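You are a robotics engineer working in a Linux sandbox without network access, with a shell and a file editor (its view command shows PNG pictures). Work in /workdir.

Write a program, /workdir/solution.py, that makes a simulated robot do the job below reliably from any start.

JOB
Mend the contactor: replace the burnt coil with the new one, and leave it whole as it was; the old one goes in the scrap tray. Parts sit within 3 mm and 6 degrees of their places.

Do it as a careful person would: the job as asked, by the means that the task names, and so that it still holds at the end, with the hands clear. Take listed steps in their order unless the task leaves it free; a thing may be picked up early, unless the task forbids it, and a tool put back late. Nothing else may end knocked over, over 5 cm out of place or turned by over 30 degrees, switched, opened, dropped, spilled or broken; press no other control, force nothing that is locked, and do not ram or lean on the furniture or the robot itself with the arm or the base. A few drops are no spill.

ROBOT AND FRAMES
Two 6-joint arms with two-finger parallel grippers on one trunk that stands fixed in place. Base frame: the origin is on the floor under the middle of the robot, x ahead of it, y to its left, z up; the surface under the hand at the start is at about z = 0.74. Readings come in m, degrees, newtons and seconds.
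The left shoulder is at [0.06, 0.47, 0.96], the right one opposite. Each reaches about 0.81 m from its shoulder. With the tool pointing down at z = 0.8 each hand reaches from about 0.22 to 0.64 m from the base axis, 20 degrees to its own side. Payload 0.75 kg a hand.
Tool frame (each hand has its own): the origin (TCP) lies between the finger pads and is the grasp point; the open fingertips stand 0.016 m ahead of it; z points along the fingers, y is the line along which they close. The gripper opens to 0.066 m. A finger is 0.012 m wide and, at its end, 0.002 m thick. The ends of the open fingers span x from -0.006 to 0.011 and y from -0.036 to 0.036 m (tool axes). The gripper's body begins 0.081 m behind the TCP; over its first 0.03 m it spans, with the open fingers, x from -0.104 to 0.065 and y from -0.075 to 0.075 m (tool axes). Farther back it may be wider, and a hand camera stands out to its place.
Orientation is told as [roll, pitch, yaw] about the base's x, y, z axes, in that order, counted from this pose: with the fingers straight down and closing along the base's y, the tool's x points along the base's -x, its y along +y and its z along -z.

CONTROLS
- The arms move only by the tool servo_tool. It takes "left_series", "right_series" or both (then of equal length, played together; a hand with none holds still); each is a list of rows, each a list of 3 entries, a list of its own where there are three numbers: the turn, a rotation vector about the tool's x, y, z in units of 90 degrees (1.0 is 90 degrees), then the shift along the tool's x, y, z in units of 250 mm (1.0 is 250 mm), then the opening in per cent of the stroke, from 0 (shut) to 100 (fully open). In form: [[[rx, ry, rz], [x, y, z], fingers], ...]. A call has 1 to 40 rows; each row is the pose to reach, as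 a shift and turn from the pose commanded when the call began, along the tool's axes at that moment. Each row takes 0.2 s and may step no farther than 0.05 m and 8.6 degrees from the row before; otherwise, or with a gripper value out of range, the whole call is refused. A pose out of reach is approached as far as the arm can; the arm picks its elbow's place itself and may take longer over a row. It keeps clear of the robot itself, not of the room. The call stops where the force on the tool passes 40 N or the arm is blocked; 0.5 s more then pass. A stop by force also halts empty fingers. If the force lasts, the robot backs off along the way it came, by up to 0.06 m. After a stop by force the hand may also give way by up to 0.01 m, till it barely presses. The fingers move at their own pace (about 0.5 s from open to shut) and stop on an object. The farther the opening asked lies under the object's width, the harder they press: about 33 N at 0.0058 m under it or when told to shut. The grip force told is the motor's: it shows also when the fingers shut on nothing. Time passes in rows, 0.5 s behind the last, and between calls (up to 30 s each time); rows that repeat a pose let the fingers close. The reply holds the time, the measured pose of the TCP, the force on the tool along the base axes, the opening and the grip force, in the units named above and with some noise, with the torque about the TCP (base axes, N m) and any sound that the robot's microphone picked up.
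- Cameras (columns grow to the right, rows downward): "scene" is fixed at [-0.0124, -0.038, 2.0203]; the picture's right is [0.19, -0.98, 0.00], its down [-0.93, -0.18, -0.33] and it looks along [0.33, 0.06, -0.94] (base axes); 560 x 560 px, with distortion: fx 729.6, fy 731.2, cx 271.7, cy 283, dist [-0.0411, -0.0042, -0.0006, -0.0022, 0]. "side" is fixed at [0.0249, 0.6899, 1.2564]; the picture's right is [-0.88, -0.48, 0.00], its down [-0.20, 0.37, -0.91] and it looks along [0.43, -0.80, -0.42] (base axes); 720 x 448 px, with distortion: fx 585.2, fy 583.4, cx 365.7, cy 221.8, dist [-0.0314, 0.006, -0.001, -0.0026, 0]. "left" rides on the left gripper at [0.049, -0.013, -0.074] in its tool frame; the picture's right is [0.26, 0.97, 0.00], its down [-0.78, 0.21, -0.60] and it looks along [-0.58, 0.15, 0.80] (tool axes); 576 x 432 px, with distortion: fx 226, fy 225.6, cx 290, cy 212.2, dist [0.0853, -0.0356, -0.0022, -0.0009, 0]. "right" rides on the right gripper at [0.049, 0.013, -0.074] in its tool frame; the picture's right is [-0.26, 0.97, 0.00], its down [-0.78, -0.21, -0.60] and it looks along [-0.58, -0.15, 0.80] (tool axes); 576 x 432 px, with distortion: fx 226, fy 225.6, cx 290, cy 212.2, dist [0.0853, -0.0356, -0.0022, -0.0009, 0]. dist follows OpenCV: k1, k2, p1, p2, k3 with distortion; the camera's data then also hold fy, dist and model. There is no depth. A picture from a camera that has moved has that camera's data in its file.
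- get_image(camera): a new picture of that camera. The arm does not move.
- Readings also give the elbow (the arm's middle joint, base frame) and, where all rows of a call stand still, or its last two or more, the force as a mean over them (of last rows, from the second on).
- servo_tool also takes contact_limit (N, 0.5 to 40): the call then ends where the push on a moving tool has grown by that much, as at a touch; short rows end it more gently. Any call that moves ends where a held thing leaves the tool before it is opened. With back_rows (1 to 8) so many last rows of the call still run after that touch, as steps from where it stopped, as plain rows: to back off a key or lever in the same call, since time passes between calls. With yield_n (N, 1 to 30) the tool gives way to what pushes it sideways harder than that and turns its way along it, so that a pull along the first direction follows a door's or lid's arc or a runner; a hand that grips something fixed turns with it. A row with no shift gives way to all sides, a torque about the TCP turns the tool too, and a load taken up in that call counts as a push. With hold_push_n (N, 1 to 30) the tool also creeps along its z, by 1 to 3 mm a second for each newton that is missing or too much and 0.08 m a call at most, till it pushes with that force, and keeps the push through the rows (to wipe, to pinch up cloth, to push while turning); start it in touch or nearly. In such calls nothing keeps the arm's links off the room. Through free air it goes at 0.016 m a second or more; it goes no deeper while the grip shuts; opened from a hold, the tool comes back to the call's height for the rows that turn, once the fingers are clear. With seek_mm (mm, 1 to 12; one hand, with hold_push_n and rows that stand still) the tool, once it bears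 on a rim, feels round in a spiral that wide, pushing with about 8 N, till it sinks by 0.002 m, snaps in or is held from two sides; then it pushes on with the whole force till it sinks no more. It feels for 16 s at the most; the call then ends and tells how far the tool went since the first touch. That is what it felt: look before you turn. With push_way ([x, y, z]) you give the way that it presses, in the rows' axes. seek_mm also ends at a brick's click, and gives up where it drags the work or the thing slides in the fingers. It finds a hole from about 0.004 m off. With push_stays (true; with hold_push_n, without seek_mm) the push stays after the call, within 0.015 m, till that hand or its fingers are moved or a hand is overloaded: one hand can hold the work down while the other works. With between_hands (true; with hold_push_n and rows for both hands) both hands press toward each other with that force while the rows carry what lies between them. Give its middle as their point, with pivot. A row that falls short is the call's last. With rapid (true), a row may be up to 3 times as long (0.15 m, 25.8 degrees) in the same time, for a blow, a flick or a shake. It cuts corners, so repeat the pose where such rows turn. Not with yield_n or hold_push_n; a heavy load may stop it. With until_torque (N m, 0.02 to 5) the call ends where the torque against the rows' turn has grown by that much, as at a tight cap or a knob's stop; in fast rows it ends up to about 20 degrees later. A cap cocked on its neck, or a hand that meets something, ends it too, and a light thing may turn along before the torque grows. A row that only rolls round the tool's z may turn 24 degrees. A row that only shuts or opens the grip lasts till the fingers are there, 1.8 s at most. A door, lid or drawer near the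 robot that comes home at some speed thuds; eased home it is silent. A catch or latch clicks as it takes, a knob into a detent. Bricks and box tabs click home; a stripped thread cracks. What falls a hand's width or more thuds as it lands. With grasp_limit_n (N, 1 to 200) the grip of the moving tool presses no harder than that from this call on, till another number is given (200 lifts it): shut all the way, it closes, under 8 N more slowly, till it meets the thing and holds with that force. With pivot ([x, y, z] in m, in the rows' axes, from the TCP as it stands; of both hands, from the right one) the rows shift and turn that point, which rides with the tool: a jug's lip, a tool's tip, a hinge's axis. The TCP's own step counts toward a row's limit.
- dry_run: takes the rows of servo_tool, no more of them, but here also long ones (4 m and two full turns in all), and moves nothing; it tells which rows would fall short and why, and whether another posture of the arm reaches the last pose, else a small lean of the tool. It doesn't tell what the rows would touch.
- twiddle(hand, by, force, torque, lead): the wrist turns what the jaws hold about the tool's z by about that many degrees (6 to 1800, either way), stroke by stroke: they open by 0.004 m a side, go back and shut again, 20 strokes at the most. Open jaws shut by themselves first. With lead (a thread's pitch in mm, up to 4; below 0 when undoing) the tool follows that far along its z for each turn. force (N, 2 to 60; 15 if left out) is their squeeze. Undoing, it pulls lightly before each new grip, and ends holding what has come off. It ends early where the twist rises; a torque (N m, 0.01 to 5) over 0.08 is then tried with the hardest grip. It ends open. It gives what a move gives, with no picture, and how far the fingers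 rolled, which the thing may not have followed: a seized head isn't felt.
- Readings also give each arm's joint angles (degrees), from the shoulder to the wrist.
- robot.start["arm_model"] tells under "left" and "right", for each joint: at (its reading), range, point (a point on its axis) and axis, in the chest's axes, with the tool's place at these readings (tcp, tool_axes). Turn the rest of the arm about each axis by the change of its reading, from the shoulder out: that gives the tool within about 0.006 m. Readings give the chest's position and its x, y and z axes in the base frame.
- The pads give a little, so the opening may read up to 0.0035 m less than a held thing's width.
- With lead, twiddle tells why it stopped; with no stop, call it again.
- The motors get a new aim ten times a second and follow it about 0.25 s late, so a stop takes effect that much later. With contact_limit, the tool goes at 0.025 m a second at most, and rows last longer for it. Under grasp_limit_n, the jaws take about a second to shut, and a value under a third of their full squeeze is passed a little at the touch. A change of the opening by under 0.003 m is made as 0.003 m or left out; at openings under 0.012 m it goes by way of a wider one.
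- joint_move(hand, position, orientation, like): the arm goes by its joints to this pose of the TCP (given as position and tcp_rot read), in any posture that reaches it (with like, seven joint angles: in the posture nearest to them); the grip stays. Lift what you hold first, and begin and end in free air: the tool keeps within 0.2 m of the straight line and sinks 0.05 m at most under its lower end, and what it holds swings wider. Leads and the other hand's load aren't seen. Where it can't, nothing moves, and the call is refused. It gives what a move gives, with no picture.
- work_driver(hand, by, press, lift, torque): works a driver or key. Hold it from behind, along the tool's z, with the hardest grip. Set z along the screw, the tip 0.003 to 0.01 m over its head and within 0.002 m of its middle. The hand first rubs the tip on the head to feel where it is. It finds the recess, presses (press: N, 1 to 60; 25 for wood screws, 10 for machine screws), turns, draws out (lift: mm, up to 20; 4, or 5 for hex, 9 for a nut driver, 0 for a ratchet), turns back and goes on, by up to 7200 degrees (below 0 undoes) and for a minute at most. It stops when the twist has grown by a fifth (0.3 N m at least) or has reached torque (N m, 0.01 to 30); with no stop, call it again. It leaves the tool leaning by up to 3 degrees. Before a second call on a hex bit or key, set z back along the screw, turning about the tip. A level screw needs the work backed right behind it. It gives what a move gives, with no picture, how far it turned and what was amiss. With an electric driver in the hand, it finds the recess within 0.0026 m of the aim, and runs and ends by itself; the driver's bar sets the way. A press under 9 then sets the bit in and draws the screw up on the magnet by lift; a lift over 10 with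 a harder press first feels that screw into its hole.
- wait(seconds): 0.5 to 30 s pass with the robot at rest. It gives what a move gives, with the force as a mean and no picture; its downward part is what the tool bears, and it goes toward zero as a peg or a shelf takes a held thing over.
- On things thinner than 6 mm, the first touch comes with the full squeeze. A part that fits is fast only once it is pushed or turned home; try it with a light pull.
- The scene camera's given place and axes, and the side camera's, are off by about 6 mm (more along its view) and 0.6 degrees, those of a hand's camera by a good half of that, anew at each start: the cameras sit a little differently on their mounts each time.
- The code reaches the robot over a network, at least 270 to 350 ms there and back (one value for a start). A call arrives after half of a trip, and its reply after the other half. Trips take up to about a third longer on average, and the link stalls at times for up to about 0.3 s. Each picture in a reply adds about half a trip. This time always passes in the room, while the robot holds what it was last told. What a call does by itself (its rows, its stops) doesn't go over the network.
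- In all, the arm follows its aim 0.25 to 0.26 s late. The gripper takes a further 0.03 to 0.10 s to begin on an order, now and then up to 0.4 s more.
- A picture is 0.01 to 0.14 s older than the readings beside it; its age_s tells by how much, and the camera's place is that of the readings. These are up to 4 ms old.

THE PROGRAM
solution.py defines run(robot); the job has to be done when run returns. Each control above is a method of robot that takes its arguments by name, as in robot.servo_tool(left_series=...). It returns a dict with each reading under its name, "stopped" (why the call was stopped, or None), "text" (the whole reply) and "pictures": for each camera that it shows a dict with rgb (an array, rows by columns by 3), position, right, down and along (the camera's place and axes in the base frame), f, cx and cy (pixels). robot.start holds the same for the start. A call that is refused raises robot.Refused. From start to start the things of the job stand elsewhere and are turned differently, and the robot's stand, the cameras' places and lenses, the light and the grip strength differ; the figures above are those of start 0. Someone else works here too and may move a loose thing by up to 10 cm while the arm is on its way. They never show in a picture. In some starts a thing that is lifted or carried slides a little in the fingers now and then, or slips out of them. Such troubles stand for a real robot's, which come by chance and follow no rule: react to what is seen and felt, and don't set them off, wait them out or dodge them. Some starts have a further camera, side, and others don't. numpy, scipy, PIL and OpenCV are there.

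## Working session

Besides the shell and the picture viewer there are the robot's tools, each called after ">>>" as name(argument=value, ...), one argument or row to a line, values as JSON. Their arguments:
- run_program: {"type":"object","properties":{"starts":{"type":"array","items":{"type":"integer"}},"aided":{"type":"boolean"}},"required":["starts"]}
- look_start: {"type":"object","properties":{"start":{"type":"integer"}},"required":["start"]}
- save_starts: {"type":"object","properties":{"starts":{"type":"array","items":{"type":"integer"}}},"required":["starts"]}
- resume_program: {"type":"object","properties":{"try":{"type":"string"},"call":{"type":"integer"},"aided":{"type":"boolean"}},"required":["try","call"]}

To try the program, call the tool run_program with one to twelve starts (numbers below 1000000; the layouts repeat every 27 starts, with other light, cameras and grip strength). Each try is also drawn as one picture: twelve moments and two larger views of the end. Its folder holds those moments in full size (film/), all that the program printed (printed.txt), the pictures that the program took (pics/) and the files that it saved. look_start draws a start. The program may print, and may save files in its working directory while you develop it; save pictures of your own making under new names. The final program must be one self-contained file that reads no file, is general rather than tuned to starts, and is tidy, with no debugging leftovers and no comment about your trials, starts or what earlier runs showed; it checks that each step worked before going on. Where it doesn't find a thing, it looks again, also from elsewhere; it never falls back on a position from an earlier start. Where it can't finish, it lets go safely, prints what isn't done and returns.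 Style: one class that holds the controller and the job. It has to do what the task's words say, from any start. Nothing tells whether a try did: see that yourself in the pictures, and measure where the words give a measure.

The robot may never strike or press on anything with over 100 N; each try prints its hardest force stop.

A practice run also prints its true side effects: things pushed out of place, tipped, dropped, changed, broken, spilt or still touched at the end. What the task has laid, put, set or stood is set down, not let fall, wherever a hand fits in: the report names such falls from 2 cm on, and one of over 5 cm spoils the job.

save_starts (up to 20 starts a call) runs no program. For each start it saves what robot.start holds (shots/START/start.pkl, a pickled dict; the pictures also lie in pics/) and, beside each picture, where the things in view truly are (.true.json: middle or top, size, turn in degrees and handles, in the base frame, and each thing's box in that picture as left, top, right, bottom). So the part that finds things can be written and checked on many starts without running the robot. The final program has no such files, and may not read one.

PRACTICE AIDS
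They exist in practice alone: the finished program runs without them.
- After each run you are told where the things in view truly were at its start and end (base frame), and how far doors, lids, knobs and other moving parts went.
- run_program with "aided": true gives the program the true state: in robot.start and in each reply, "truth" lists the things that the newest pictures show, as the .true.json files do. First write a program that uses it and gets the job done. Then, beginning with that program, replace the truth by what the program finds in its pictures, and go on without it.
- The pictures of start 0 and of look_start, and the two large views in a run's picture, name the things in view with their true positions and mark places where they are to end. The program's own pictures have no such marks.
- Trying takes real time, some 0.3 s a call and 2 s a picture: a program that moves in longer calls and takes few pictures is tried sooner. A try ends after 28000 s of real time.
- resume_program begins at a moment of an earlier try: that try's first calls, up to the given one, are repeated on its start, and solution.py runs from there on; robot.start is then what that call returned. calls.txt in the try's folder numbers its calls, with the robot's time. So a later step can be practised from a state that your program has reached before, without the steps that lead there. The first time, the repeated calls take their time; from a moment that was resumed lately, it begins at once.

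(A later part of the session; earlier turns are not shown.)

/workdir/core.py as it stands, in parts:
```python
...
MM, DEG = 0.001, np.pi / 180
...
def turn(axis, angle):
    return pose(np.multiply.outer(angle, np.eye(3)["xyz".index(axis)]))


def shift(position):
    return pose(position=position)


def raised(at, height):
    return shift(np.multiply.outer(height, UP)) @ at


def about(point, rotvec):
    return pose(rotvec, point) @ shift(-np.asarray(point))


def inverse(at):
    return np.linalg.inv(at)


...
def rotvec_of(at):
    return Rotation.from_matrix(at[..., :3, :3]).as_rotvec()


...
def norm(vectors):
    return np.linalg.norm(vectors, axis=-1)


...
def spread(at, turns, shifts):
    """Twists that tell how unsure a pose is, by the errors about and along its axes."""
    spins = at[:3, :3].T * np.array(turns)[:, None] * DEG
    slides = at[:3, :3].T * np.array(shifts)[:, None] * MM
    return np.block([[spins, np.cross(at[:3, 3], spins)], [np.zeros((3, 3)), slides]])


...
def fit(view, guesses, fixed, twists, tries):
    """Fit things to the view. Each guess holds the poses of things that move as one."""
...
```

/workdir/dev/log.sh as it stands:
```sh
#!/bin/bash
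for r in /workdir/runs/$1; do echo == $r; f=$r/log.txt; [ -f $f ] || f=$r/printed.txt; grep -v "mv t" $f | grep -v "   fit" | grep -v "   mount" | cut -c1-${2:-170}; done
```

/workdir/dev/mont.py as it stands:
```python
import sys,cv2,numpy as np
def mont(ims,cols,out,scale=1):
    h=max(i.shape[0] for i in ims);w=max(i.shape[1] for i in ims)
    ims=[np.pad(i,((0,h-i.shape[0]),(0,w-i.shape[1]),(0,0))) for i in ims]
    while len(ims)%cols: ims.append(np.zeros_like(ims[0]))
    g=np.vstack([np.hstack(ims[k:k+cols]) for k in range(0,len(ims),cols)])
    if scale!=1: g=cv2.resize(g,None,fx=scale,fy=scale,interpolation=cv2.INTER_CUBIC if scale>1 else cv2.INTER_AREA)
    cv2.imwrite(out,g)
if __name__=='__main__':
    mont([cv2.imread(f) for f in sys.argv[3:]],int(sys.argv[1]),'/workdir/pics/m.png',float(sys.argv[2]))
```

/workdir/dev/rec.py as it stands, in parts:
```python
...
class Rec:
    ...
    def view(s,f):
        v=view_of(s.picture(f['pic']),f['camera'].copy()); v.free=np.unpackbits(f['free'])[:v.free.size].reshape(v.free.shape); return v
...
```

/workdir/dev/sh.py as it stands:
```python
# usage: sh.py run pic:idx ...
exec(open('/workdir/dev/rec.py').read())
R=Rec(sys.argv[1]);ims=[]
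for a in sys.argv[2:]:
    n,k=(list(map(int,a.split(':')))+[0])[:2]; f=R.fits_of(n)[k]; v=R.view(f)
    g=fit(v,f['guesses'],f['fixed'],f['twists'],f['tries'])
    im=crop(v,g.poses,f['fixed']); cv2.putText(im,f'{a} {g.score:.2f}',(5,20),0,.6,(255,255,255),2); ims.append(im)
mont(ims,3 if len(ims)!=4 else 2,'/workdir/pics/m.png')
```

>>> run_program(
  starts=[49,50,51,52,53,54,55,56,57,58,59,60],
)

```text
start 49: the program ran to its end; ended at 368 s after 227 calls; force stops 0; side effects: none; picture: runs/022_start49/film.png
truly, at the start (base frame, m): new coil middle [0.557, -0.105, 0.755], turned -175.0 degrees; arc cover middle [0.4, 0.045, 0.809], turned -90.0 degrees; burnt coil middle [0.4, 0.045, 0.767], turned -90.0 degrees; scrap tray top [0.374, -0.089, 0.744], turned -89.0 degrees; scrap tray middle [0.374, -0.089, 0.755], turned -89.0 degrees; blue plug middle [0.325, -0.371, 0.746], turned -90.0 degrees; brown plug middle [0.285, -0.371, 0.746], turned -90.0 degrees; black plug middle [0.365, -0.383, 0.746], turned -90.0 degrees; green plug middle [0.245, -0.383, 0.746], turned -90.0 degrees; grey plug middle [0.205, -0.395, 0.746], turned -90.0 degrees; leaflet middle [0.733, 0.067, 0.873], turned -90.0 degrees
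truly, at the end (base frame, m): new coil middle [0.4, 0.046, 0.767], turned -90.0 degrees; arc cover middle [0.4, 0.045, 0.809], turned -90.0 degrees; burnt coil middle [0.371, -0.09, 0.759], turned -164.0 degrees; scrap tray top [0.374, -0.088, 0.744], turned -89.0 degrees; black plug middle [0.365, -0.383, 0.746], turned -90.0 degrees; blue plug middle [0.325, -0.371, 0.746], turned -90.0 degrees; brown plug middle [0.285, -0.371, 0.746], turned -90.0 degrees; green plug middle [0.245, -0.383, 0.746], turned -90.0 degrees; grey plug middle [0.205, -0.395, 0.746], turned -90.0 degrees; wiring chart middle [0.699, -0.47, 0.873], turned -90.0 degrees
  t=359 call 223 HEARD snap STOP None F=[-2.1, 2.9, 23.2] w=0.0
END t 367.5 calls 227 pics 42 cpu 57

start 50: the program ran to its end; ended at 390 s after 257 calls; force stops 0; side effects: none; picture: runs/022_start50/film.png
truly, at the start (base frame, m): new coil middle [0.315, 0.1, 0.755], turned 16.0 degrees; arc cover middle [0.45, 0.145, 0.809], turned -90.0 degrees; burnt coil middle [0.45, 0.145, 0.767], turned -90.0 degrees; scrap tray top [0.455, -0.07, 0.744], turned -90.0 degrees; scrap tray middle [0.455, -0.07, 0.755], turned -90.0 degrees; brown plug middle [0.335, -0.271, 0.746], turned -90.0 degrees; blue plug middle [0.375, -0.271, 0.746], turned -90.0 degrees; green plug middle [0.295, -0.283, 0.746], turned -90.0 degrees; black plug middle [0.415, -0.283, 0.746], turned -90.0 degrees; grey plug middle [0.255, -0.295, 0.746], turned -90.0 degrees; leaflet middle [0.671, 0.192, 0.873], turned -92.0 degrees
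truly, at the end (base frame, m): new coil middle [0.451, 0.144, 0.767], turned -90.0 degrees; arc cover middle [0.45, 0.145, 0.809], turned -90.0 degrees; burnt coil middle [0.453, -0.07, 0.759], turned -135.0 degrees; scrap tray top [0.455, -0.07, 0.744], turned -90.0 degrees; green plug middle [0.295, -0.283, 0.746], turned -90.0 degrees; grey plug middle [0.255, -0.295, 0.746], turned -90.0 degrees; brown plug middle [0.335, -0.271, 0.746], turned -90.0 degrees; blue plug middle [0.375, -0.271, 0.746], turned -90.0 degrees; black plug middle [0.415, -0.283, 0.746], turned -90.0 degrees
  t=382 call 253 HEARD snap STOP None F=[2.0, -4.1, 23.0] w=0.0
END t 389.6 calls 257 pics 47 cpu 56

start 51: the program ran to its end; ended at 442 s after 255 calls; force stops 0; side effects: none; picture: runs/022_start51/film.png
truly, at the start (base frame, m): new coil middle [0.368, 0.007, 0.755], turned -56.0 degrees; arc cover middle [0.5, 0.095, 0.809], turned -90.0 degrees; burnt coil middle [0.5, 0.095, 0.767], turned -90.0 degrees; scrap tray top [0.501, -0.059, 0.744], turned -38.0 degrees; scrap tray middle [0.501, -0.059, 0.755], turned -38.0 degrees; leaflet middle [0.765, 0.143, 0.873], turned -85.0 degrees; brown plug middle [0.385, -0.321, 0.746], turned -90.0 degrees; green plug middle [0.345, -0.333, 0.746], turned -90.0 degrees; grey plug middle [0.305, -0.345, 0.746], turned -90.0 degrees; blue plug middle [0.425, -0.321, 0.746], turned -90.0 degrees
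truly, at the end (base frame, m): new coil middle [0.501, 0.095, 0.767], turned -90.0 degrees; arc cover middle [0.5, 0.095, 0.809], turned -90.0 degrees; burnt coil middle [0.499, -0.06, 0.759], turned -52.0 degrees; scrap tray top [0.501, -0.059, 0.744], turned -38.0 degrees; grey plug middle [0.305, -0.345, 0.746], turned -90.0 degrees; green plug middle [0.345, -0.333, 0.746], turned -90.0 degrees; brown plug middle [0.385, -0.321, 0.746], turned -90.0 degrees; blue plug middle [0.425, -0.321, 0.746], turned -90.0 degrees; black plug middle [0.465, -0.333, 0.746], turned -90.0 degrees
  t=432 call 251 HEARD snap STOP None F=[-1.3, 3.9, 19.9] w=0.0
END t 441.7 calls 255 pics 47 cpu 60

start 52: the program ran to its end; ended at 474 s after 279 calls; force stops 0; side effects: none; picture: runs/022_start52/film.png
truly, at the start (base frame, m): new coil middle [0.528, -0.039, 0.755], turned 29.0 degrees; arc cover middle [0.5, 0.145, 0.809], turned -90.0 degrees; burnt coil middle [0.5, 0.145, 0.767], turned -90.0 degrees; scrap tray top [0.356, -0.087, 0.744], turned -142.0 degrees; scrap tray middle [0.356, -0.087, 0.755], turned -142.0 degrees; brown plug middle [0.385, -0.271, 0.746], turned -90.0 degrees; green plug middle [0.345, -0.283, 0.746], turned -90.0 degrees; blue plug middle [0.425, -0.271, 0.746], turned -90.0 degrees; grey plug middle [0.305, -0.295, 0.746], turned -90.0 degrees; black plug middle [0.465, -0.283, 0.746], turned -90.0 degrees; leaflet middle [0.708, 0.123, 0.873], turned -99.0 degrees
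truly, at the end (base frame, m): new coil middle [0.5, 0.145, 0.767], turned -90.0 degrees; arc cover middle [0.5, 0.145, 0.809], turned -90.0 degrees; burnt coil middle [0.355, -0.086, 0.759], turned -51.0 degrees; scrap tray top [0.356, -0.087, 0.744], turned -142.0 degrees; grey plug middle [0.305, -0.295, 0.746], turned -90.0 degrees; green plug middle [0.345, -0.283, 0.746], turned -90.0 degrees; brown plug middle [0.385, -0.271, 0.746], turned -90.0 degrees; blue plug middle [0.425, -0.271, 0.746], turned -90.0 degrees; black plug middle [0.465, -0.283, 0.746], turned -90.0 degrees; scrap tray middle [0.356, -0.087, 0.755], turned -142.0 degrees
  t=465 call 275 HEARD snap STOP None F=[2.4, -1.9, 27.3] w=0.0
END t 474.0 calls 279 pics 50 cpu 72

start 53: the program ran to its end; ended at 538 s after 311 calls; force stops 0; side effects: none; picture: runs/022_start53/film.png
truly, at the start (base frame, m): new coil middle [0.316, -0.001, 0.755], turned -69.0 degrees; arc cover middle [0.45, 0.095, 0.809], turned -90.0 degrees; burnt coil middle [0.45, 0.095, 0.767], turned -90.0 degrees; scrap tray top [0.455, -0.12, 0.744], turned -90.0 degrees; scrap tray middle [0.455, -0.12, 0.755], turned -90.0 degrees; brown plug middle [0.335, -0.321, 0.746], turned -90.0 degrees; green plug middle [0.295, -0.333, 0.746], turned -90.0 degrees; blue plug middle [0.375, -0.321, 0.746], turned -90.0 degrees; grey plug middle [0.255, -0.345, 0.746], turned -90.0 degrees; black plug middle [0.415, -0.333, 0.746], turned -90.0 degrees; leaflet middle [0.689, 0.028, 0.873], turned -90.0 degrees
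truly, at the end (base frame, m): new coil middle [0.451, 0.094, 0.767], turned -90.0 degrees; arc cover middle [0.45, 0.095, 0.809], turned -90.0 degrees; burnt coil middle [0.453, -0.12, 0.759], turned 135.0 degrees; scrap tray top [0.455, -0.12, 0.744], turned -90.0 degrees; green plug middle [0.295, -0.333, 0.746], turned -90.0 degrees; grey plug middle [0.255, -0.345, 0.746], turned -90.0 degrees; brown plug middle [0.335, -0.321, 0.746], turned -90.0 degrees; blue plug middle [0.375, -0.321, 0.746], turned -90.0 degrees; black plug middle [0.415, -0.333, 0.746], turned -90.0 degrees; scrap tray middle [0.455, -0.12, 0.755], turned -90.0 degrees; wiring chart middle [0.749, -0.42, 0.873], turned -90.0 degrees
Trouble: the new coil is not where it was expected.
  t=529 call 307 HEARD snap STOP None F=[0.9, -2.6, 26.3] w=0.0
END t 537.7 calls 311 pics 54 cpu 87

start 54: the program ran to its end; ended at 425 s after 246 calls; force stops 0; side effects: none; picture: runs/022_start54/film.png
truly, at the start (base frame, m): new coil middle [0.405, -0.106, 0.755], turned -133.0 degrees; arc cover middle [0.45, 0.095, 0.809], turned -90.0 degrees; burnt coil middle [0.45, 0.095, 0.767], turned -90.0 degrees; scrap tray top [0.329, 0.059, 0.744], turned 97.0 degrees; scrap tray middle [0.329, 0.059, 0.755], turned 97.0 degrees; brown plug middle [0.335, -0.321, 0.746], turned -90.0 degrees; green plug middle [0.295, -0.333, 0.746], turned -90.0 degrees; blue plug middle [0.375, -0.321, 0.746], turned -90.0 degrees; grey plug middle [0.255, -0.345, 0.746], turned -90.0 degrees; black plug middle [0.415, -0.333, 0.746], turned -90.0 degrees
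truly, at the end (base frame, m): new coil middle [0.451, 0.094, 0.767], turned -90.0 degrees; arc cover middle [0.45, 0.095, 0.809], turned -90.0 degrees; burnt coil middle [0.329, 0.059, 0.759], turned -54.0 degrees; scrap tray top [0.329, 0.059, 0.744], turned 97.0 degrees; green plug middle [0.295, -0.333, 0.746], turned -90.0 degrees; brown plug middle [0.335, -0.321, 0.746], turned -90.0 degrees; grey plug middle [0.255, -0.345, 0.746], turned -90.0 degrees; blue plug middle [0.375, -0.321, 0.746], turned -90.0 degrees; black plug middle [0.415, -0.333, 0.746], turned -90.0 degrees; wiring chart middle [0.749, -0.42, 0.873], turned -90.0 degrees
  t=416 call 242 HEARD snap STOP None F=[-10.0, 10.6, 20.1] w=0.0
END t 424.4 calls 246 pics 49 cpu 81

start 55: the program ran to its end; ended at 502 s after 309 calls; force stops 0; side effects: none; picture: runs/022_start55/film.png
truly, at the start (base frame, m): new coil middle [0.4, -0.048, 0.755], turned 18.0 degrees; arc cover middle [0.5, 0.195, 0.809], turned -90.0 degrees; burnt coil middle [0.5, 0.195, 0.767], turned -90.0 degrees; scrap tray top [0.505, -0.02, 0.744], turned -90.0 degrees; scrap tray middle [0.505, -0.02, 0.755], turned -90.0 degrees; brown plug middle [0.385, -0.221, 0.746], turned -90.0 degrees; blue plug middle [0.425, -0.221, 0.746], turned -90.0 degrees; green plug middle [0.345, -0.233, 0.746], turned -90.0 degrees; grey plug middle [0.305, -0.245, 0.746], turned -90.0 degrees; black plug middle [0.465, -0.233, 0.746], turned -90.0 degrees
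truly, at the end (base frame, m): new coil middle [0.5, 0.195, 0.767], turned -90.0 degrees; arc cover middle [0.5, 0.195, 0.809], turned -90.0 degrees; burnt coil middle [0.505, -0.018, 0.759], turned -45.0 degrees; scrap tray top [0.505, -0.02, 0.744], turned -90.0 degrees; grey plug middle [0.305, -0.245, 0.746], turned -90.0 degrees; green plug middle [0.345, -0.233, 0.746], turned -90.0 degrees; brown plug middle [0.385, -0.221, 0.746], turned -90.0 degrees; blue plug middle [0.425, -0.221, 0.746], turned -90.0 degrees; black plug middle [0.465, -0.233, 0.746], turned -90.0 degrees
Trouble: the armature is not where it was expected.
  t=494 call 305 HEARD snap STOP None F=[-0.9, -0.1, 23.0] w=0.0
END t 502.2 calls 309 pics 54 cpu 75

start 56: the program ran to its end; ended at 401 s after 252 calls; force stops 0; side effects: none; picture: runs/022_start56/film.png
truly, at the start (base frame, m): new coil middle [0.34, 0.041, 0.755], turned -177.0 degrees; arc cover middle [0.45, 0.095, 0.809], turned -90.0 degrees; burnt coil middle [0.45, 0.095, 0.767], turned -90.0 degrees; scrap tray top [0.412, -0.08, 0.744], turned -176.0 degrees; scrap tray middle [0.412, -0.08, 0.755], turned -176.0 degrees; leaflet middle [0.636, 0.079, 0.873], turned -82.0 degrees; brown plug middle [0.335, -0.321, 0.746], turned -90.0 degrees; blue plug middle [0.375, -0.321, 0.746], turned -90.0 degrees; green plug middle [0.295, -0.333, 0.746], turned -90.0 degrees; black plug middle [0.415, -0.333, 0.746], turned -90.0 degrees; grey plug middle [0.255, -0.345, 0.746], turned -90.0 degrees
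truly, at the end (base frame, m): new coil middle [0.45, 0.095, 0.767], turned -91.0 degrees; arc cover middle [0.45, 0.095, 0.809], turned -90.0 degrees; burnt coil middle [0.412, -0.08, 0.759], turned -130.0 degrees; scrap tray top [0.412, -0.08, 0.744], turned -176.0 degrees; green plug middle [0.295, -0.333, 0.746], turned -90.0 degrees; grey plug middle [0.255, -0.345, 0.746], turned -90.0 degrees; brown plug middle [0.335, -0.321, 0.746], turned -90.0 degrees; blue plug middle [0.375, -0.321, 0.746], turned -90.0 degrees; black plug middle [0.415, -0.333, 0.746], turned -90.0 degrees; wiring chart middle [0.749, -0.42, 0.873], turned -90.0 degrees
  t=392 call 248 HEARD snap STOP None F=[3.0, 1.3, 22.2] w=0.0
END t 400.8 calls 252 pics 47 cpu 56

start 57: the program ran to its end; ended at 541 s after 363 calls; force stops 0; side effects: none; picture: runs/022_start57/film.png
truly, at the start (base frame, m): new coil middle [0.299, -0.109, 0.755], turned -146.0 degrees; arc cover middle [0.35, -0.005, 0.809], turned -90.0 degrees; burnt coil middle [0.35, -0.005, 0.767], turned -90.0 degrees; scrap tray top [0.355, -0.22, 0.744], turned -90.0 degrees; scrap tray middle [0.355, -0.22, 0.755], turned -90.0 degrees; leaflet middle [0.572, -0.047, 0.873], turned -79.0 degrees; black plug middle [0.315, -0.433, 0.746], turned -90.0 degrees; blue plug middle [0.275, -0.421, 0.746], turned -90.0 degrees; brown plug middle [0.235, -0.421, 0.746], turned -90.0 degrees; green plug middle [0.195, -0.433, 0.746], turned -90.0 degrees; wiring chart middle [0.649, -0.52, 0.873], turned -90.0 degrees
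truly, at the end (base frame, m): new coil middle [0.351, -0.004, 0.767], turned -90.0 degrees; arc cover middle [0.35, -0.005, 0.809], turned -90.0 degrees; burnt coil middle [0.354, -0.221, 0.759], turned -136.0 degrees; scrap tray top [0.355, -0.22, 0.744], turned -90.0 degrees; black plug middle [0.315, -0.433, 0.746], turned -90.0 degrees; blue plug middle [0.275, -0.421, 0.746], turned -90.0 degrees; brown plug middle [0.235, -0.421, 0.746], turned -90.0 degrees; green plug middle [0.195, -0.433, 0.746], turned -90.0 degrees; grey plug middle [0.155, -0.445, 0.746], turned -90.0 degrees; scrap tray middle [0.355, -0.22, 0.755], turned -90.0 degrees; wiring chart middle [0.649, -0.52, 0.873], turned -90.0 degrees
  t=531 call 359 HEARD snap STOP None F=[-1.6, 1.6, 19.3] w=0.0
END t 540.4 calls 363 pics 67 cpu 72

start 58: the program ran to its end; ended at 457 s after 280 calls; force stops 0; side effects: none; picture: runs/022_start58/film.png
truly, at the start (base frame, m): new coil middle [0.329, 0.031, 0.755], turned 119.0 degrees; arc cover middle [0.45, 0.095, 0.809], turned -90.0 degrees; burnt coil middle [0.45, 0.095, 0.767], turned -90.0 degrees; scrap tray top [0.455, -0.12, 0.744], turned -90.0 degrees; scrap tray middle [0.455, -0.12, 0.755], turned -90.0 degrees; leaflet middle [0.654, 0.085, 0.873], turned -92.0 degrees; brown plug middle [0.335, -0.321, 0.746], turned -90.0 degrees; blue plug middle [0.375, -0.321, 0.746], turned -90.0 degrees; green plug middle [0.295, -0.333, 0.746], turned -90.0 degrees; black plug middle [0.415, -0.333, 0.746], turned -90.0 degrees; grey plug middle [0.255, -0.345, 0.746], turned -90.0 degrees
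truly, at the end (base frame, m): new coil middle [0.45, 0.095, 0.767], turned -90.0 degrees; arc cover middle [0.45, 0.095, 0.809], turned -90.0 degrees; burnt coil middle [0.454, -0.119, 0.759], turned -135.0 degrees; scrap tray top [0.455, -0.119, 0.744], turned -90.0 degrees; green plug middle [0.295, -0.333, 0.746], turned -90.0 degrees; grey plug middle [0.255, -0.345, 0.746], turned -90.0 degrees; brown plug middle [0.335, -0.321, 0.746], turned -90.0 degrees; blue plug middle [0.375, -0.321, 0.746], turned -90.0 degrees; black plug middle [0.415, -0.333, 0.746], turned -90.0 degrees; scrap tray middle [0.455, -0.119, 0.755], turned -90.0 degrees; wiring chart middle [0.749, -0.42, 0.873], turned -90.0 degrees
Trouble: the armature left the fingers.
  t=447 call 276 HEARD snap STOP None F=[-10.7, 9.2, 20.5] w=0.0
END t 456.6 calls 280 pics 50 cpu 63

start 59: the program ran to its end; ended at 471 s after 289 calls; force stops 0; side effects: none; picture: runs/022_start59/film.png
truly, at the start (base frame, m): new coil middle [0.353, 0.118, 0.755], turned -172.0 degrees; arc cover middle [0.45, 0.045, 0.809], turned -90.0 degrees; burnt coil middle [0.45, 0.045, 0.767], turned -90.0 degrees; scrap tray top [0.455, -0.17, 0.744], turned -90.0 degrees; scrap tray middle [0.455, -0.17, 0.755], turned -90.0 degrees; brown plug middle [0.335, -0.371, 0.746], turned -90.0 degrees; green plug middle [0.295, -0.383, 0.746], turned -90.0 degrees; blue plug middle [0.375, -0.371, 0.746], turned -90.0 degrees; grey plug middle [0.255, -0.395, 0.746], turned -90.0 degrees
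truly, at the end (base frame, m): new coil middle [0.451, 0.044, 0.767], turned -90.0 degrees; arc cover middle [0.45, 0.045, 0.809], turned -90.0 degrees; burnt coil middle [0.454, -0.171, 0.759], turned -150.0 degrees; scrap tray top [0.455, -0.17, 0.744], turned -90.0 degrees; green plug middle [0.295, -0.383, 0.746], turned -90.0 degrees; brown plug middle [0.335, -0.371, 0.746], turned -90.0 degrees; blue plug middle [0.375, -0.371, 0.746], turned -90.0 degrees; grey plug middle [0.255, -0.395, 0.746], turned -90.0 degrees; black plug middle [0.415, -0.383, 0.746], turned -90.0 degrees; scrap tray middle [0.455, -0.17, 0.755], turned -90.0 degrees; wiring chart middle [0.749, -0.47, 0.873], turned -90.0 degrees
  t=461 call 285 HEARD snap STOP None F=[-17.0, 18.8, 24.6] w=0.0
END t 470.8 calls 289 pics 48 cpu 62

start 60: the program ran to its end; ended at 428 s after 259 calls; force stops 0; side effects: none; picture: runs/022_start60/film.png
truly, at the start (base frame, m): new coil middle [0.476, 0.073, 0.755], turned 66.0 degrees; arc cover middle [0.35, 0.045, 0.809], turned -90.0 degrees; burnt coil middle [0.35, 0.045, 0.767], turned -90.0 degrees; scrap tray top [0.355, -0.17, 0.744], turned -90.0 degrees; scrap tray middle [0.355, -0.17, 0.755], turned -90.0 degrees; leaflet middle [0.63, -0.017, 0.873], turned -92.0 degrees; blue plug middle [0.275, -0.371, 0.746], turned -90.0 degrees; black plug middle [0.315, -0.383, 0.746], turned -90.0 degrees; brown plug middle [0.235, -0.371, 0.746], turned -90.0 degrees; green plug middle [0.195, -0.383, 0.746], turned -90.0 degrees
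truly, at the end (base frame, m): new coil middle [0.35, 0.045, 0.767], turned -90.0 degrees; arc cover middle [0.35, 0.045, 0.809], turned -90.0 degrees; burnt coil middle [0.356, -0.169, 0.759], turned -105.0 degrees; scrap tray top [0.356, -0.169, 0.744], turned -90.0 degrees; black plug middle [0.315, -0.383, 0.746], turned -90.0 degrees; blue plug middle [0.275, -0.371, 0.746], turned -90.0 degrees; brown plug middle [0.235, -0.371, 0.746], turned -90.0 degrees; green plug middle [0.195, -0.383, 0.746], turned -90.0 degrees; grey plug middle [0.155, -0.395, 0.746], turned -90.0 degrees; wiring chart middle [0.649, -0.47, 0.873], turned -90.0 degrees; scrap tray middle [0.356, -0.169, 0.755], turned -90.0 degrees
Trouble: the armature left the fingers.
  t=419 call 255 HEARD snap STOP None F=[2.1, -5.7, 22.9] w=0.0
END t 428.1 calls 259 pics 48 cpu 70
```

```bash
cd /workdir; for s in 58 60; do dev/log.sh "022_start$s" 190 | grep -B8 -A12 "Trouble"; done; dev/log.sh 022_start57 190 | cut -c1-175
```

```text
  t=240 descend touch=True e=[ 0.58 -0.42  9.54] F=[-9.4, 8.2, 11.5]
  t=240 sunk True [-0.2   0.21  1.48] [ 1.14  1.37 -0.23]
  t=246 SEATED? new coil [ 0.5  -0.1   0.13] [0.   0.01 0.16]
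t=246 call 153 p27 PLAN armature->seat left via=seat up=[-0. -0.  1.]>[0. 0. 1.] from [361.27 299.27 764.16] lean 10 span 0.331 roll 83 to [444.07  92.93 810.26] lean 10 span 0.517 roll 55
  t=262 descend touch=False e=[-1.18  0.55  0.37] F=[-1.1, 0.5, 6.2]
  t=266 grip 19.5 F=[-4.7, 1.5, 5.6] skew=[ 0.59 -2.07  1.28] off=[-7.04 -6.19  2.44]
  UNSEEN grip
  t=270 call 166 HEARD None STOP stopped in row 1 (left hand): the held thing left the tool; the commanded pose is now the measured one F=[0.1, -0.3, 2.2] w=0.0
Trouble: the armature left the fingers.
  t=281 p30 SEARCH armature 0.80/108 [353.13 306.72] up=[0. 0. 1.]; 0.79/108 [353.21 305.85] up=[0. 0. 1.]; 0.43/48 [577.48 396.03] up=[0. 0. 1.];
  t=285 p31 SEARCH armature 0.86/174 [352.98 302.8 ] up=[0. 0. 1.]; 0.87/174 [353.04 302.72] up=[0. 0. 1.]; 0.86/174 [353.07 302.79] up=[0. 0. 1.];
t=285 call 174 p32 PLAN armature->seat left via=seat up=[0. 0. 1.]>[0. 0. 1.] from [352.97 303.47 764.16] lean 10 span 0.321 roll 84 to [444.07  92.93 810.26] lean 10 span 0.517 roll 55
  t=305 descend touch=True e=[ 0.5  -0.61 21.62] F=[-4.2, 2.8, 15.8]
  t=308 descend touch=False e=[1.3  0.29 2.35] F=[0.2, -1.0, -5.9]
  t=314 grip 19.5 F=[4.9, -3.0, -2.6] skew=[ 0.59 -2.07  1.28] off=[-7.04 -6.19  1.71]
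  t=328 p36 entered [-0.76  1.26  7.75] [1.01 1.2  0.15]
  t=331 descend touch=True e=[ 0.89 -0.31  8.93] F=[3.5, -1.9, 14.9]
  t=331 sunk True [ 0.26 -0.09  0.95] [ 0.47  1.35 -0.15]
  t=338 SEATED? armature [ 0.78 -0.45  0.05] [-0.    0.   -0.16]
t=338 call 208 p38 PLAN carrier->seat left via=seat up=[ 0. -0.  1.]>[0. 0. 1.] from [441.03 260.45 764.16] lean 10 span 0.419 roll 79 to [444.07  92.93 817.16] lean 10 span 0.518 roll 56
  t=350 descend touch=False e=[0.44 0.08 0.51] F=[-0.5, 0.9, 5.6]
t=52 call 27 p5 PLAN carrier->aside left via=aside up=[0. 0. 1.]>[0. 0. 1.] from [352.95  42.14 817.15] lean 5 span 0.508 roll 39 to [279.99 219.08 764.15] lean 5 span 0.321 roll 49
  t=66 descend touch=False e=[-0.91  0.46 -0.75] F=[-8.2, 11.9, 2.8]
  t=70 grip 31.3 F=[-5.6, 7.5, 3.6] skew=[-0.53  2.86  3.09] off=[4.34 3.   3.9 ]
  t=79 descend touch=True e=[ 0.45 -0.85 23.05] F=[-2.2, 3.1, 18.2]
t=85 call 51 p9 PLAN armature->aside left via=aside up=[0. 0. 1.]>[0. 0. 1.] from [352.95  42.14 810.25] lean 5 span 0.507 roll 39 to [499.99 239.08 764.15] lean 5 span 0.489 roll 70
  t=98 descend touch=False e=[ 0.12 -0.71  1.8 ] F=[1.0, -1.8, 3.4]
  t=102 grip 19.4 F=[-5.0, 7.6, 4.0] skew=[-0.27  3.11  3.24] off=[4.07 3.53 3.15]
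  t=105 call 63 HEARD None STOP stopped in row 8 (left hand): the held thing left the tool; the commanded pose is now the measured one F=[-4.7, 6.1, -1.6] w=0.0
Trouble: the armature left the fingers.
  t=124 p12 SEARCH armature 0.78/101 [432.4   76.34] up=[0. 0. 1.]; 0.77/101 [432.5   76.93] up=[0. 0. 1.]; 0.48/99 [549.7  161.65] up=[0. 0. 1.];
  t=130 p13 SEARCH armature 0.84/189 [433.49  77.06] up=[0. 0. 1.]; 0.84/188 [433.57  77.02] up=[0. 0. 1.]; 0.65/196 [434.28  82.06] up=[0. 0. 1.];
t=130 call 73 p14 PLAN burnt coil->tray right via=tray up=[0. 0. 1.]>[0. 0. 1.] from [352.91  39.25 781.77] lean 20 span 0.529 roll -42 to [ 350.88 -171.34  773.77] lean 20 span 0.358 roll -
  t=156 descend touch=False e=[-0.24  0.91  1.02] F=[-1.4, -1.6, 4.8]
  t=158 grip 47.6 F=[-1.2, -1.8, 6.3] skew=[-0.87 -0.35  2.55] off=[ 3.77 -5.64 -0.41]
  t=170 descend touch=True e=[ 1.6   0.92 21.35] F=[-6.1, -7.6, 19.7]
t=176 call 96 p18 PLAN new coil->seat left via=aside up=[0. 0. 1.]>[0. 0. 1.] from [475.84  70.16 770.03] lean 15 span 0.528 roll -25 to [520.   262.24 770.03] lean 15 span 0.486 roll 85
  t=200 descend touch=False e=[-0.69  0.   -0.07] F=[-8.0, 9.3, 5.0]
  t=206 grip 45.2 F=[7.6, -8.1, -2.2] skew=[-1.79  2.36  3.08] off=[4.12 4.37 0.96]
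  t=217 descend touch=True e=[ 0.56 -0.66 23.94] F=[-10.2, 3.5, 10.9]
t=222 call 122 p22 PLAN new coil->seat left via=seat up=[ 0. -0.  1.]>[0. 0. 1.] from [523.69 258.09 770.  ] lean 0 span 0.510 roll -27 to [352.93  40.56 782.  ] lean -0 span 0.520 roll 34
  t=243 descend touch=False e=[-1.72  0.84 -2.06] F=[-8.8, 4.2, 4.6]
== /workdir/runs/022_start57
  t=8 p0 SEARCH base 0.84/400 [348.67  -6.83] up=[0. 0. 1.]; 0.32/355 [ 260.01 -335.5 ] up=[0. 0. 1.]; 0.18/294 [521.53 134.89] up=[0. 0. 1.];
  t=8 p0 SEARCH tray 0.68/297 [ 353.84 -222.35] up=[0. 0. 1.]; 0.19/313 [ 311.28 -254.42] up=[0. 0. 1.]; 0.15/294 [ 402.25 -264.64] up=[0. 0. 1.];
  t=8 p0 SEARCH new coil 0.91/145 [ 297.51 -111.87] up=[0. 0. 1.]; 0.92/145 [ 297.58 -111.79] up=[0. 0. 1.]; 0.91/145 [ 297.64 -111.9 ] up=[0. 0. 1.];
t=8 call 3 p1 PLAN cover->aside left via=aside up=[0. 0. 1.]>[0. 0. 1.] from [348.66  -4.59 822.03] lean 15 span 0.515 roll 40 to [339.99 182.24 770.03] lean 15 span 0.366 rol
  t=32 descend touch=False e=[ 1.57 -1.85  1.84] F=[1.0, -0.3, 5.7]
  t=36 grip 55.2 F=[-4.7, 6.7, 1.8] skew=[ 0.15  1.98 -0.08] off=[0.03 1.96 3.77]
  t=40 call 17 HEARD pop STOP None F=[2.3, -3.1, 4.5] w=55.2
  t=47 descend touch=True e=[ 1.84 -1.02 26.54] F=[-3.0, 5.1, 20.3]
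t=52 call 28 p5 PLAN carrier->aside left via=aside up=[0. 0. 1.]>[0. 0. 1.] from [348.66  -4.59 817.03] lean 15 span 0.514 roll 38 to [439.99 222.24 764.03] lean 15 span 0.427
  t=67 descend touch=False e=[-0.15 -0.08  0.72] F=[-5.1, 6.3, 4.7]
  t=69 grip 31.4 F=[-3.5, 6.8, 4.8] skew=[-0.11  1.86 -0.13] off=[0.12 2.63 4.15]
  t=79 descend touch=True e=[ 1.45  0.16 23.13] F=[-6.0, 3.6, 13.0]
t=85 call 50 p9 PLAN armature->aside right via=aside up=[0. 0. 1.]>[0. 0. 1.] from [348.67  -7.5  810.26] lean 10 span 0.518 roll -38 to [ 460.   -220.66  764.16] lean 10 span
  t=104 descend touch=False e=[-0.42 -0.03  1.12] F=[-6.2, -8.1, 3.0]
  t=106 grip 19.6 F=[-2.6, -5.1, 4.8] skew=[-2.01  0.1   3.04] off=[-0.14 -7.02  2.58]
  t=116 descend touch=True e=[ 2.54  0.13 24.46] F=[-12.1, -8.0, 16.5]
t=122 call 71 p13 PLAN burnt coil->tray right via=tray up=[0. 0. 1.]>[0. 0. 1.] from [348.67  -7.5  782.16] lean 10 span 0.516 roll -36 to [ 353.37 -222.82  774.16] lean 10 sp
  t=136 descend touch=False e=[ 0.13 -0.32 -0.6 ] F=[-5.3, -9.6, 3.9]
  t=138 grip 47.4 F=[-1.9, -2.5, 6.2] skew=[-1.83  0.11  3.18] off=[-0.5  -6.82  2.46]
  t=148 descend touch=True e=[ 1.58  0.21 24.62] F=[-0.7, -1.0, 15.6]
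t=154 call 91 p17 PLAN new coil->seat right via=seat up=[0. 0. 1.]>[0. 0. 1.] from [ 298.27 -111.35  770.15] lean 5 span 0.415 roll 28 to [348.67  -5.91 782.15] lean 5 span 0.
  t=170 descend touch=False e=[ 0.56 -0.08  1.56] F=[-2.5, -5.7, 3.6]
  t=174 grip 47.4 F=[3.8, 3.8, 8.0] skew=[-1.86  0.45  3.11] off=[-0.19 -7.3   2.01]
  t=190 p22 entered [-1.   -0.48 29.91] [ 0.09 -0.08  0.07]
  t=200 descend touch=True e=[0.06 0.37 8.91] F=[-6.0, -8.6, 13.9]
  t=200 sunk True [0.19 0.24 0.92] [-0.25 -0.27  0.05]
  t=205 SEATED? new coil [0.48 0.75 0.22] [ 0.01 -0.01  0.17]
t=205 call 128 p24 PLAN armature->seat right via=seat up=[ 0. -0.  1.]>[0. 0. 1.] from [ 463.66 -219.62  764.16] lean 10 span 0.458 roll -70 to [348.67  -7.5  810.26] lean 10 
  t=220 descend touch=False e=[0.08 0.16 0.6 ] F=[-5.4, -2.9, 6.1]
  t=221 grip 19.6 F=[-7.1, -4.4, 6.8] skew=[-2.    0.13  3.04] off=[-0.14 -7.02  2.77]
  t=236 p29 entered [-0.66 -1.34  9.19] [-0.8   0.42 -0.29]
  t=240 descend touch=True e=[0.53 0.62 8.09] F=[-14.0, -21.1, 13.8]
  t=240 sunk True [0.41 0.32 0.09] [-0.67  0.26  0.14]
  t=246 SEATED? armature [-0.19 -1.57  5.83] [ 4.62 -1.11 -0.21]
t=246 call 157 p31 PLAN armature->seat right via=seat up=[0.  0.1 1. ]>[0. 0. 1.] from [348.02 -11.01 815.95] lean 15 span 0.500 roll -38 to [348.67  -7.5  810.26] lean 10 spa
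  t=256 descend touch=False e=[-0.35 -0.46  2.22] F=[-4.5, -6.7, 3.2]
  t=260 grip 19.6 F=[-3.0, -4.1, 4.7] skew=[-1.83  0.11  3.18] off=[-0.5  -6.82  1.98]
  t=262 p33 grip moved [1.63 0.46 5.93] [-0.09  4.    0.27]
  t=273 p35 entered [0.85 0.16 9.54] [-0.44  0.63  0.04]
  t=280 descend touch=True e=[0.68 0.5  8.14] F=[-6.1, -11.0, 11.2]
  t=280 sunk True [0.53 0.62 0.16] [ 0.25  0.3  -0.12]
  t=286 SEATED? armature [-0.06  0.08  4.89] [-0.88 -0.97 -0.23]
t=286 call 188 p37 PLAN armature->seat right via=seat up=[ 0. -0.  1.]>[0. 0. 1.] from [348.2   -8.63 815.05] lean 14 span 0.504 roll -37 to [348.68  -9.08 810.13] lean 15 spa
  t=297 descend touch=False e=[1.61 2.58 3.42] F=[1.7, 2.4, 5.8]
  t=302 grip 19.6 F=[0.8, 1.2, 5.6] skew=[-1.82  0.12  3.18] off=[-0.5  -6.82  1.87]
  t=303 p39 grip moved [-0.64  0.2   5.95] [-0.27 -1.61 -0.54]
  t=319 p42 entered [-1.71 -0.52  7.6 ] [-0.18  0.3   0.15]
  t=324 descend touch=True e=[0.65 1.06 7.81] F=[-1.4, -3.7, 15.2]
  t=324 sunk True [ 0.68  1.06 -0.19] [ 0.01 -0.08  0.21]
  t=329 SEATED? armature [ 0.12 -0.24  4.8 ] [ 1.33 -1.42 -0.29]
t=329 call 223 p44 PLAN armature->seat right via=seat up=[0. 0. 1.]>[0. 0. 1.] from [348.19  -8.3  815.03] lean 11 span 0.511 roll -34 to [348.67  -7.5  810.26] lean 10 span 0
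  t=340 descend touch=False e=[ 0.19  0.59 -0.2 ] F=[-5.9, -7.0, 4.5]
  t=342 grip 19.6 F=[-4.1, -4.4, 5.1] skew=[-2.   0.   3.1] off=[-0.19 -7.3   1.83]
  t=343 p46 grip moved [-1.13  0.39  2.17] [-0.41  5.   -0.14]
  t=352 p48 entered [-0.44 -0.01 11.68] [-1.12  0.95 -0.11]
  t=359 descend touch=True e=[ 0.88  2.39 19.31] F=[-8.7, -8.7, 5.4]
  t=365 descend touch=True e=[ 0.88  3.19 18.81] F=[-8.2, -9.7, 9.2]
  t=372 descend touch=True e=[-0.62  3.19 17.31] F=[-10.1, -10.4, 6.9]
  t=378 descend touch=True e=[-0.42  3.39 16.61] F=[-12.6, -14.0, 6.5]
  t=378 sunk False [-0.46  3.62  8.63] [ 0.5   0.14 -0.42]
  t=381 p49 grip moved [-2.49  0.48  1.16] [  0.32 -10.08   0.79]
  t=390 p51 grip moved [-1.82 -0.33  3.23] [-0.21 -3.76 -0.16]
  t=404 p53 entered [ 0.16 -0.05  8.04] [ 1.22 -1.48 -0.24]
  t=407 descend touch=True e=[-0.12  0.41 10.21] F=[-12.0, -19.2, 9.7]
  t=407 sunk True [0.63 1.07 2.24] [ 1.27 -1.42 -0.2 ]
  t=413 SEATED? armature [0.54 0.38 0.03] [ 0.   -0.   -0.08]
t=413 call 285 p55 PLAN carrier->seat left via=seat up=[0. 0. 1.]>[0. 0. 1.] from [441.91 222.49 764.03] lean 15 span 0.429 roll 77 to [348.66  -4.59 817.03] lean 15 span 0.51
  t=434 descend touch=False e=[ 0.96 -0.49  0.64] F=[-2.2, 2.8, 6.0]
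  t=438 grip 31.2 F=[0.0, 0.1, 6.7] skew=[-1.03  1.27 -0.25] off=[-0.29  1.99  2.68]
  t=439 p57 grip moved [-1.36  0.08  0.98] [-0.27 -0.46  0.23]
  t=452 p59 entered [-0.26 -0.53  6.8 ] [ 0.95 -0.38 -0.05]
  t=460 descend touch=True e=[ 0.8  -2.61  8.03] F=[-4.2, 5.3, 12.5]
  t=460 sunk True [ 0.77 -2.5   0.02] [ 0.27  0.05 -0.12]
  t=466 SEATED? carrier [ 0.75 -2.33  0.29] [ 0.01  0.   -0.01]
t=466 call 318 p61 PLAN cover->seat left via=seat up=[-0.  0.  1.]>[0. 0. 1.] from [342.49 200.78 770.16] lean 10 span 0.367 roll 60 to [348.6   15.83 822.16] lean 10 span 0.5
  t=479 descend touch=False e=[-0.69  1.32 -0.55] F=[-0.4, 2.2, 5.3]
  t=482 grip 55.2 F=[-2.6, 3.6, 6.0] skew=[-0.42  1.03 -0.25] off=[-0.29  1.99  2.61]
  t=498 p65 entered [-0.62 -0.28  5.91] [-0.39  0.05  0.42]
  t=504 descend touch=True e=[ 0.74 -0.28 11.26] F=[-4.9, 8.6, 13.3]
  t=511 descend touch=True e=[ 0.94  0.02 10.86] F=[-11.4, 17.7, 12.2]
  t=511 sunk True [0.73 0.07 2.82] [ 0.1   0.38 -0.03]
  t=516 SEATED? cover [0.24 0.22 0.81] [ 0.02 -0.01 -0.17]
  t=520 grip 0.0 F=[3.2, -4.7, -6.8] skew=[-0.96  1.94 -0.2 ] off=[-0.27  4.5   5.29]
  t=531 call 359 HEARD snap STOP None F=[-1.6, 1.6, 19.3] w=0.0
END t 540.4 calls 363 pics 67 cpu 72
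```

```bash
cd /workdir; grep -E "fit p(30|36|43|54) " runs/022_start57/log.txt | cut -c1-150; python3 dev/sh.py 022_start57 30:1 30:2 36:1 36:2 54:1 54:2
```

```text
   fit p30 ['base', 'new coil'] s=0.82 n=788 u=0.4 d=[-0.22 -0.11 -0.55] r=[-0.01  0.12  0.02]
   fit p30 ['armature'] s=0.53 n=221 u=0.5 d=[-0.05  0.27  0.04] r=[-0.   -0.01 -0.15]
   fit p30 ['armature'] s=0.80 n=239 u=2.3 d=[-0.57 -2.51  5.52] r=[ 5.34 -1.39 -0.37]
   fit p36 ['base', 'new coil'] s=0.80 n=764 u=0.4 d=[-0.15  0.22 -0.62] r=[0.02 0.03 0.02]
   fit p36 ['armature'] s=0.52 n=227 u=0.4 d=[-0.09  0.24  0.03] r=[-0.   -0.01  0.05]
   fit p36 ['armature'] s=0.76 n=240 u=1.3 d=[-0.66 -0.27  4.63] r=[-1.09 -1.29 -0.22]
   fit p43 ['base', 'new coil'] s=0.79 n=769 u=0.4 d=[-0.38  0.06 -0.39] r=[ 0.06 -0.02  0.1 ]
   fit p43 ['armature'] s=0.48 n=207 u=0.5 d=[0.24 0.19 0.05] r=[-0.    0.    0.05]
   fit p43 ['armature'] s=0.76 n=222 u=1.5 d=[-0.51 -1.36  4.48] r=[ 1.41 -1.41 -0.52]
   fit p54 ['base', 'new coil'] s=0.79 n=806 u=0.5 d=[0.33 0.52 0.81] r=[ 0.06 -0.09  0.07]
   fit p54 ['armature'] s=0.57 n=219 u=1.0 d=[0.54 0.38 0.03] r=[ 0.   -0.   -0.08]
   fit p54 ['armature'] s=0.70 n=178 u=1.3 d=[ 0.09 -0.19  1.04] r=[ 3.77 -1.84  0.78]
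```

View /workdir/pics/m.png

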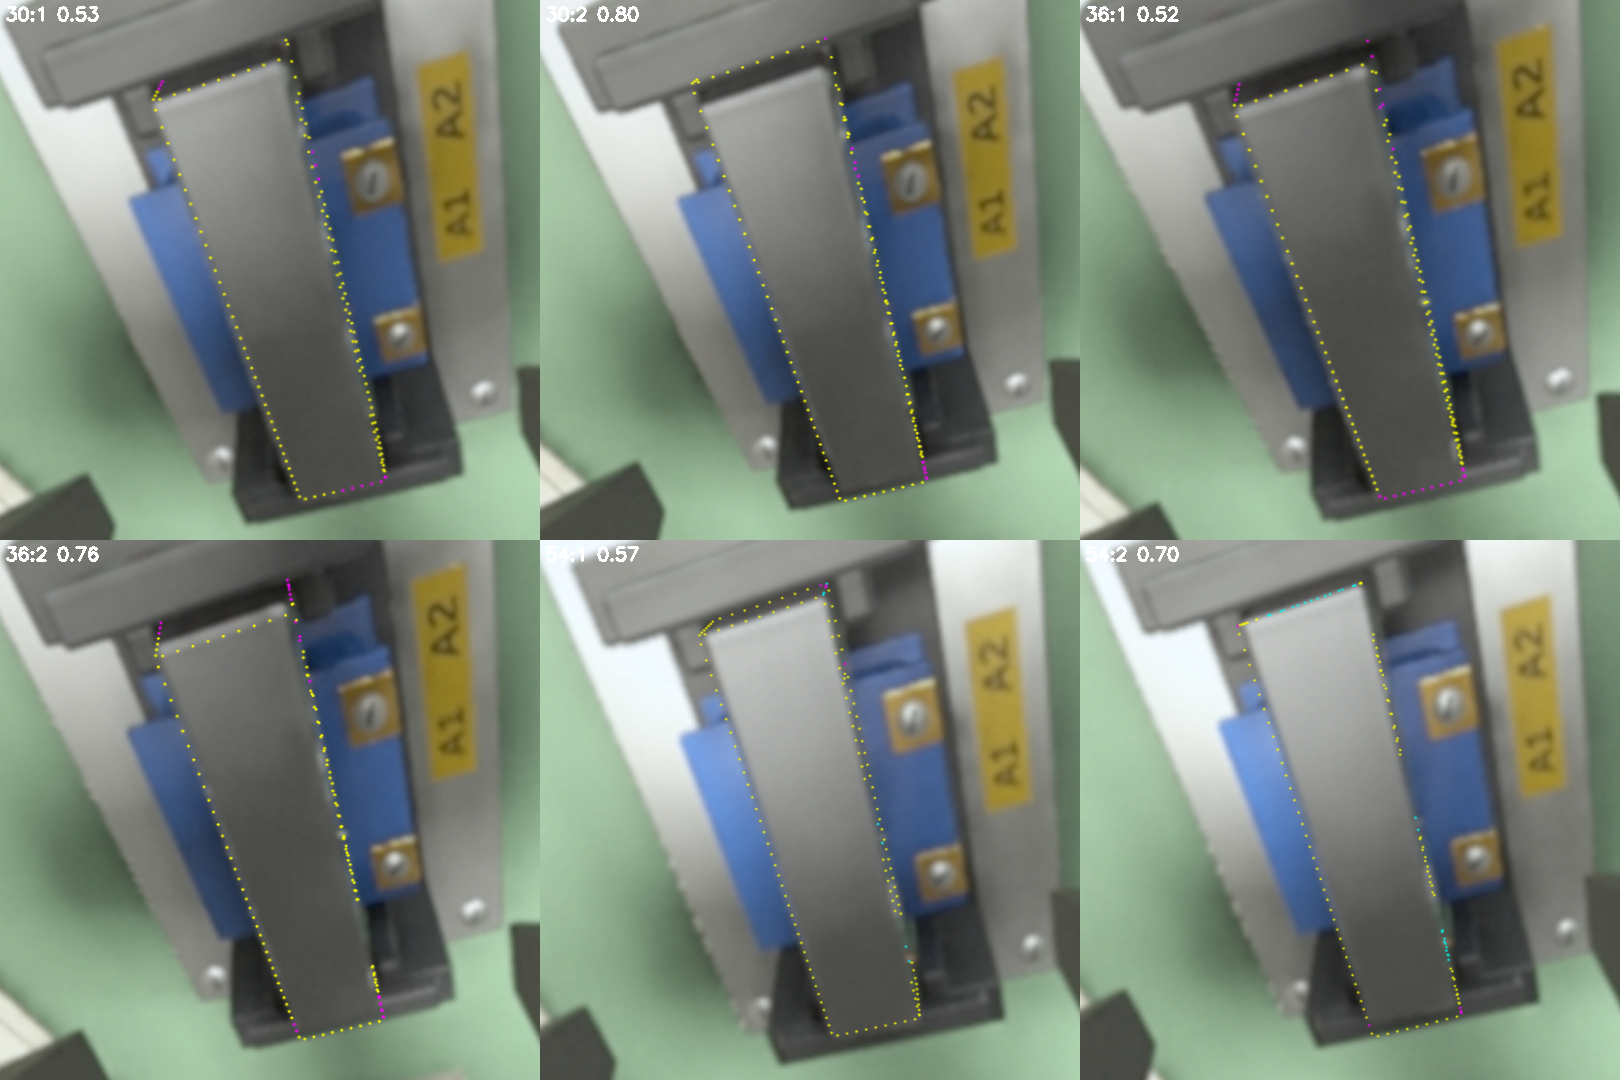

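```bash
cd /workdir; cat > dev/q8.py <<'E'
exec(open('/workdir/dev/rec.py').read())
import os
rows={}
for d in sorted(glob.glob('/workdir/runs/02[02]_*')+glob.glob('/workdir/runs/018_*')):
    if not os.path.exists(d+'/record.pkl'): continue
    R=Rec(os.path.basename(d))
    for a,b in zip(R.fits,R.fits[1:]):
        if a['tries']==6 and b['tries']==40 and a['pic']==b['pic'] and len(a['guesses'])==1:
            n=list(a['guesses'][0])[0];seat=a['guesses'][0][n];m=inverse(seat)@b['found']['poses'][n]
            wrong=[]
            if n=='armature':
                v=R.view(a)
                for off in (raised(np.eye(4),-.008)@shift([.002,0,0]),about([0,.038,0],[6*DEG,0,0])@turn('z',1.5*DEG),about([0,-.038,0],[-6*DEG,0,0])@turn('z',-1.5*DEG)):
                    g=seat@off;f=fit(v,[{n:g}],{k:raised(x,0) for k,x in a['fixed'].items() if k!='base' and k!='new coil'},spread(g,(.1,.1,.6),(.7,.7,.3)),6);wrong.append(f.score)
            rows.setdefault(n,[]).append((a['found']['score'],b['found']['score'],m[2,3]*1000,norm(rotvec_of(m)[:2])/DEG,*wrong))
for n,r in rows.items():
    r=np.array(r);print(n,len(r));k=np.argsort(r[:,0]-r[:,1])
    print(r[k] if n=='armature' else r[k[:4]],'min seat',r[:,0].min())
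E
python3 dev/q8.py
```

```text
new coil 36
[[0.72 0.81 1.16 0.86]
 [0.89 0.96 1.41 0.38]
 [0.91 0.96 2.24 1.45]
 [0.8  0.86 1.11 0.36]] min seat 0.622497737413385
armature 38
[[ 0.48  0.76  4.8   1.95  0.42  0.38  0.44]
 [ 0.53  0.8   5.83  4.75  0.35  0.44  0.46]
 [ 0.52  0.76  4.89  1.31  0.41  0.4   0.44]
 [ 0.73  0.92 -0.8   2.52  0.62  0.57  0.67]
 [ 0.77  0.95 -1.11  1.5   0.62  0.66  0.69]
 [ 0.74  0.91 -1.59  2.16  0.62  0.62  0.6 ]
 [ 0.59  0.75 -1.96  4.23  0.71  0.63  0.57]
 [ 0.55  0.69  4.09  1.38  0.46  0.5   0.52]
 [ 0.82  0.94 -0.19  2.34  0.64  0.7   0.66]
 [ 0.57  0.7   3.52  6.06  0.42  0.44  0.5 ]
 [ 0.76  0.87  1.98  0.57  0.5   0.58  0.68]
 [ 0.72  0.83 -1.01  1.77  0.58  0.61  0.66]
 [ 0.72  0.81  2.56  0.14  0.33  0.39  0.37]
 [ 0.84  0.92 -0.73  2.8   0.57  0.56  0.66]
 [ 0.68  0.75  1.62  0.99  0.47  0.44  0.33]
 [ 0.82  0.88 -0.18  1.91  0.55  0.58  0.56]
 [ 0.76  0.81  1.66  4.18  0.53  0.61  0.63]
 [ 0.81  0.87  0.33  2.32  0.53  0.62  0.64]
 [ 0.81  0.86  1.03  1.1   0.47  0.67  0.61]
 [ 0.81  0.87  0.02  1.98  0.42  0.62  0.61]
 [ 0.84  0.89 -0.42  1.77  0.61  0.7   0.72]
 [ 0.71  0.74 -0.02  2.6   0.43  0.5   0.5 ]
 [ 0.74  0.77  0.04  2.87  0.51  0.46  0.55]
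 [ 0.8   0.82  0.67  3.75  0.52  0.62  0.6 ]
 [ 0.78  0.81  2.1   3.67  0.39  0.63  0.67]
 [ 0.82  0.84  0.42  0.94  0.44  0.61  0.44]
 [ 0.87  0.89 -1.26  0.7   0.6   0.56  0.51]
 [ 0.82  0.83  0.89  1.63  0.48  0.59  0.62]
 [ 0.84  0.85 -0.11  1.04  0.43  0.52  0.61]
 [ 0.8   0.8   0.32  0.84  0.52  0.44  0.53]
 [ 0.65  0.64 -1.37  1.31  0.66  0.64  0.63]
 [ 0.89  0.89  1.11  4.78  0.57  0.59  0.6 ]
 [ 0.87  0.86  0.83  2.89  0.51  0.55  0.5 ]
 [ 0.84  0.82  2.12  1.89  0.44  0.55  0.57]
 [ 0.91  0.88  0.54  1.39  0.34  0.67  0.53]
 [ 0.83  0.79  0.1   0.68  0.47  0.51  0.59]
 [ 0.84  0.79  1.02  1.09  0.51  0.61  0.61]
 [ 0.85  0.74  3.57  1.7   0.65  0.67  0.66]] min seat 0.4776430884275348
carrier 34
[[0.83 0.93 1.83 1.06]
 [0.7  0.79 1.85 0.57]
 [0.68 0.76 0.66 2.28]
 [0.7  0.77 0.   1.15]] min seat 0.683385321157155
cover 34
[[0.84 0.97 2.3  1.01]
 [0.81 0.92 2.59 0.88]
 [0.87 0.98 2.05 0.87]
 [0.85 0.95 2.46 0.56]] min seat 0.8093405454197992
```

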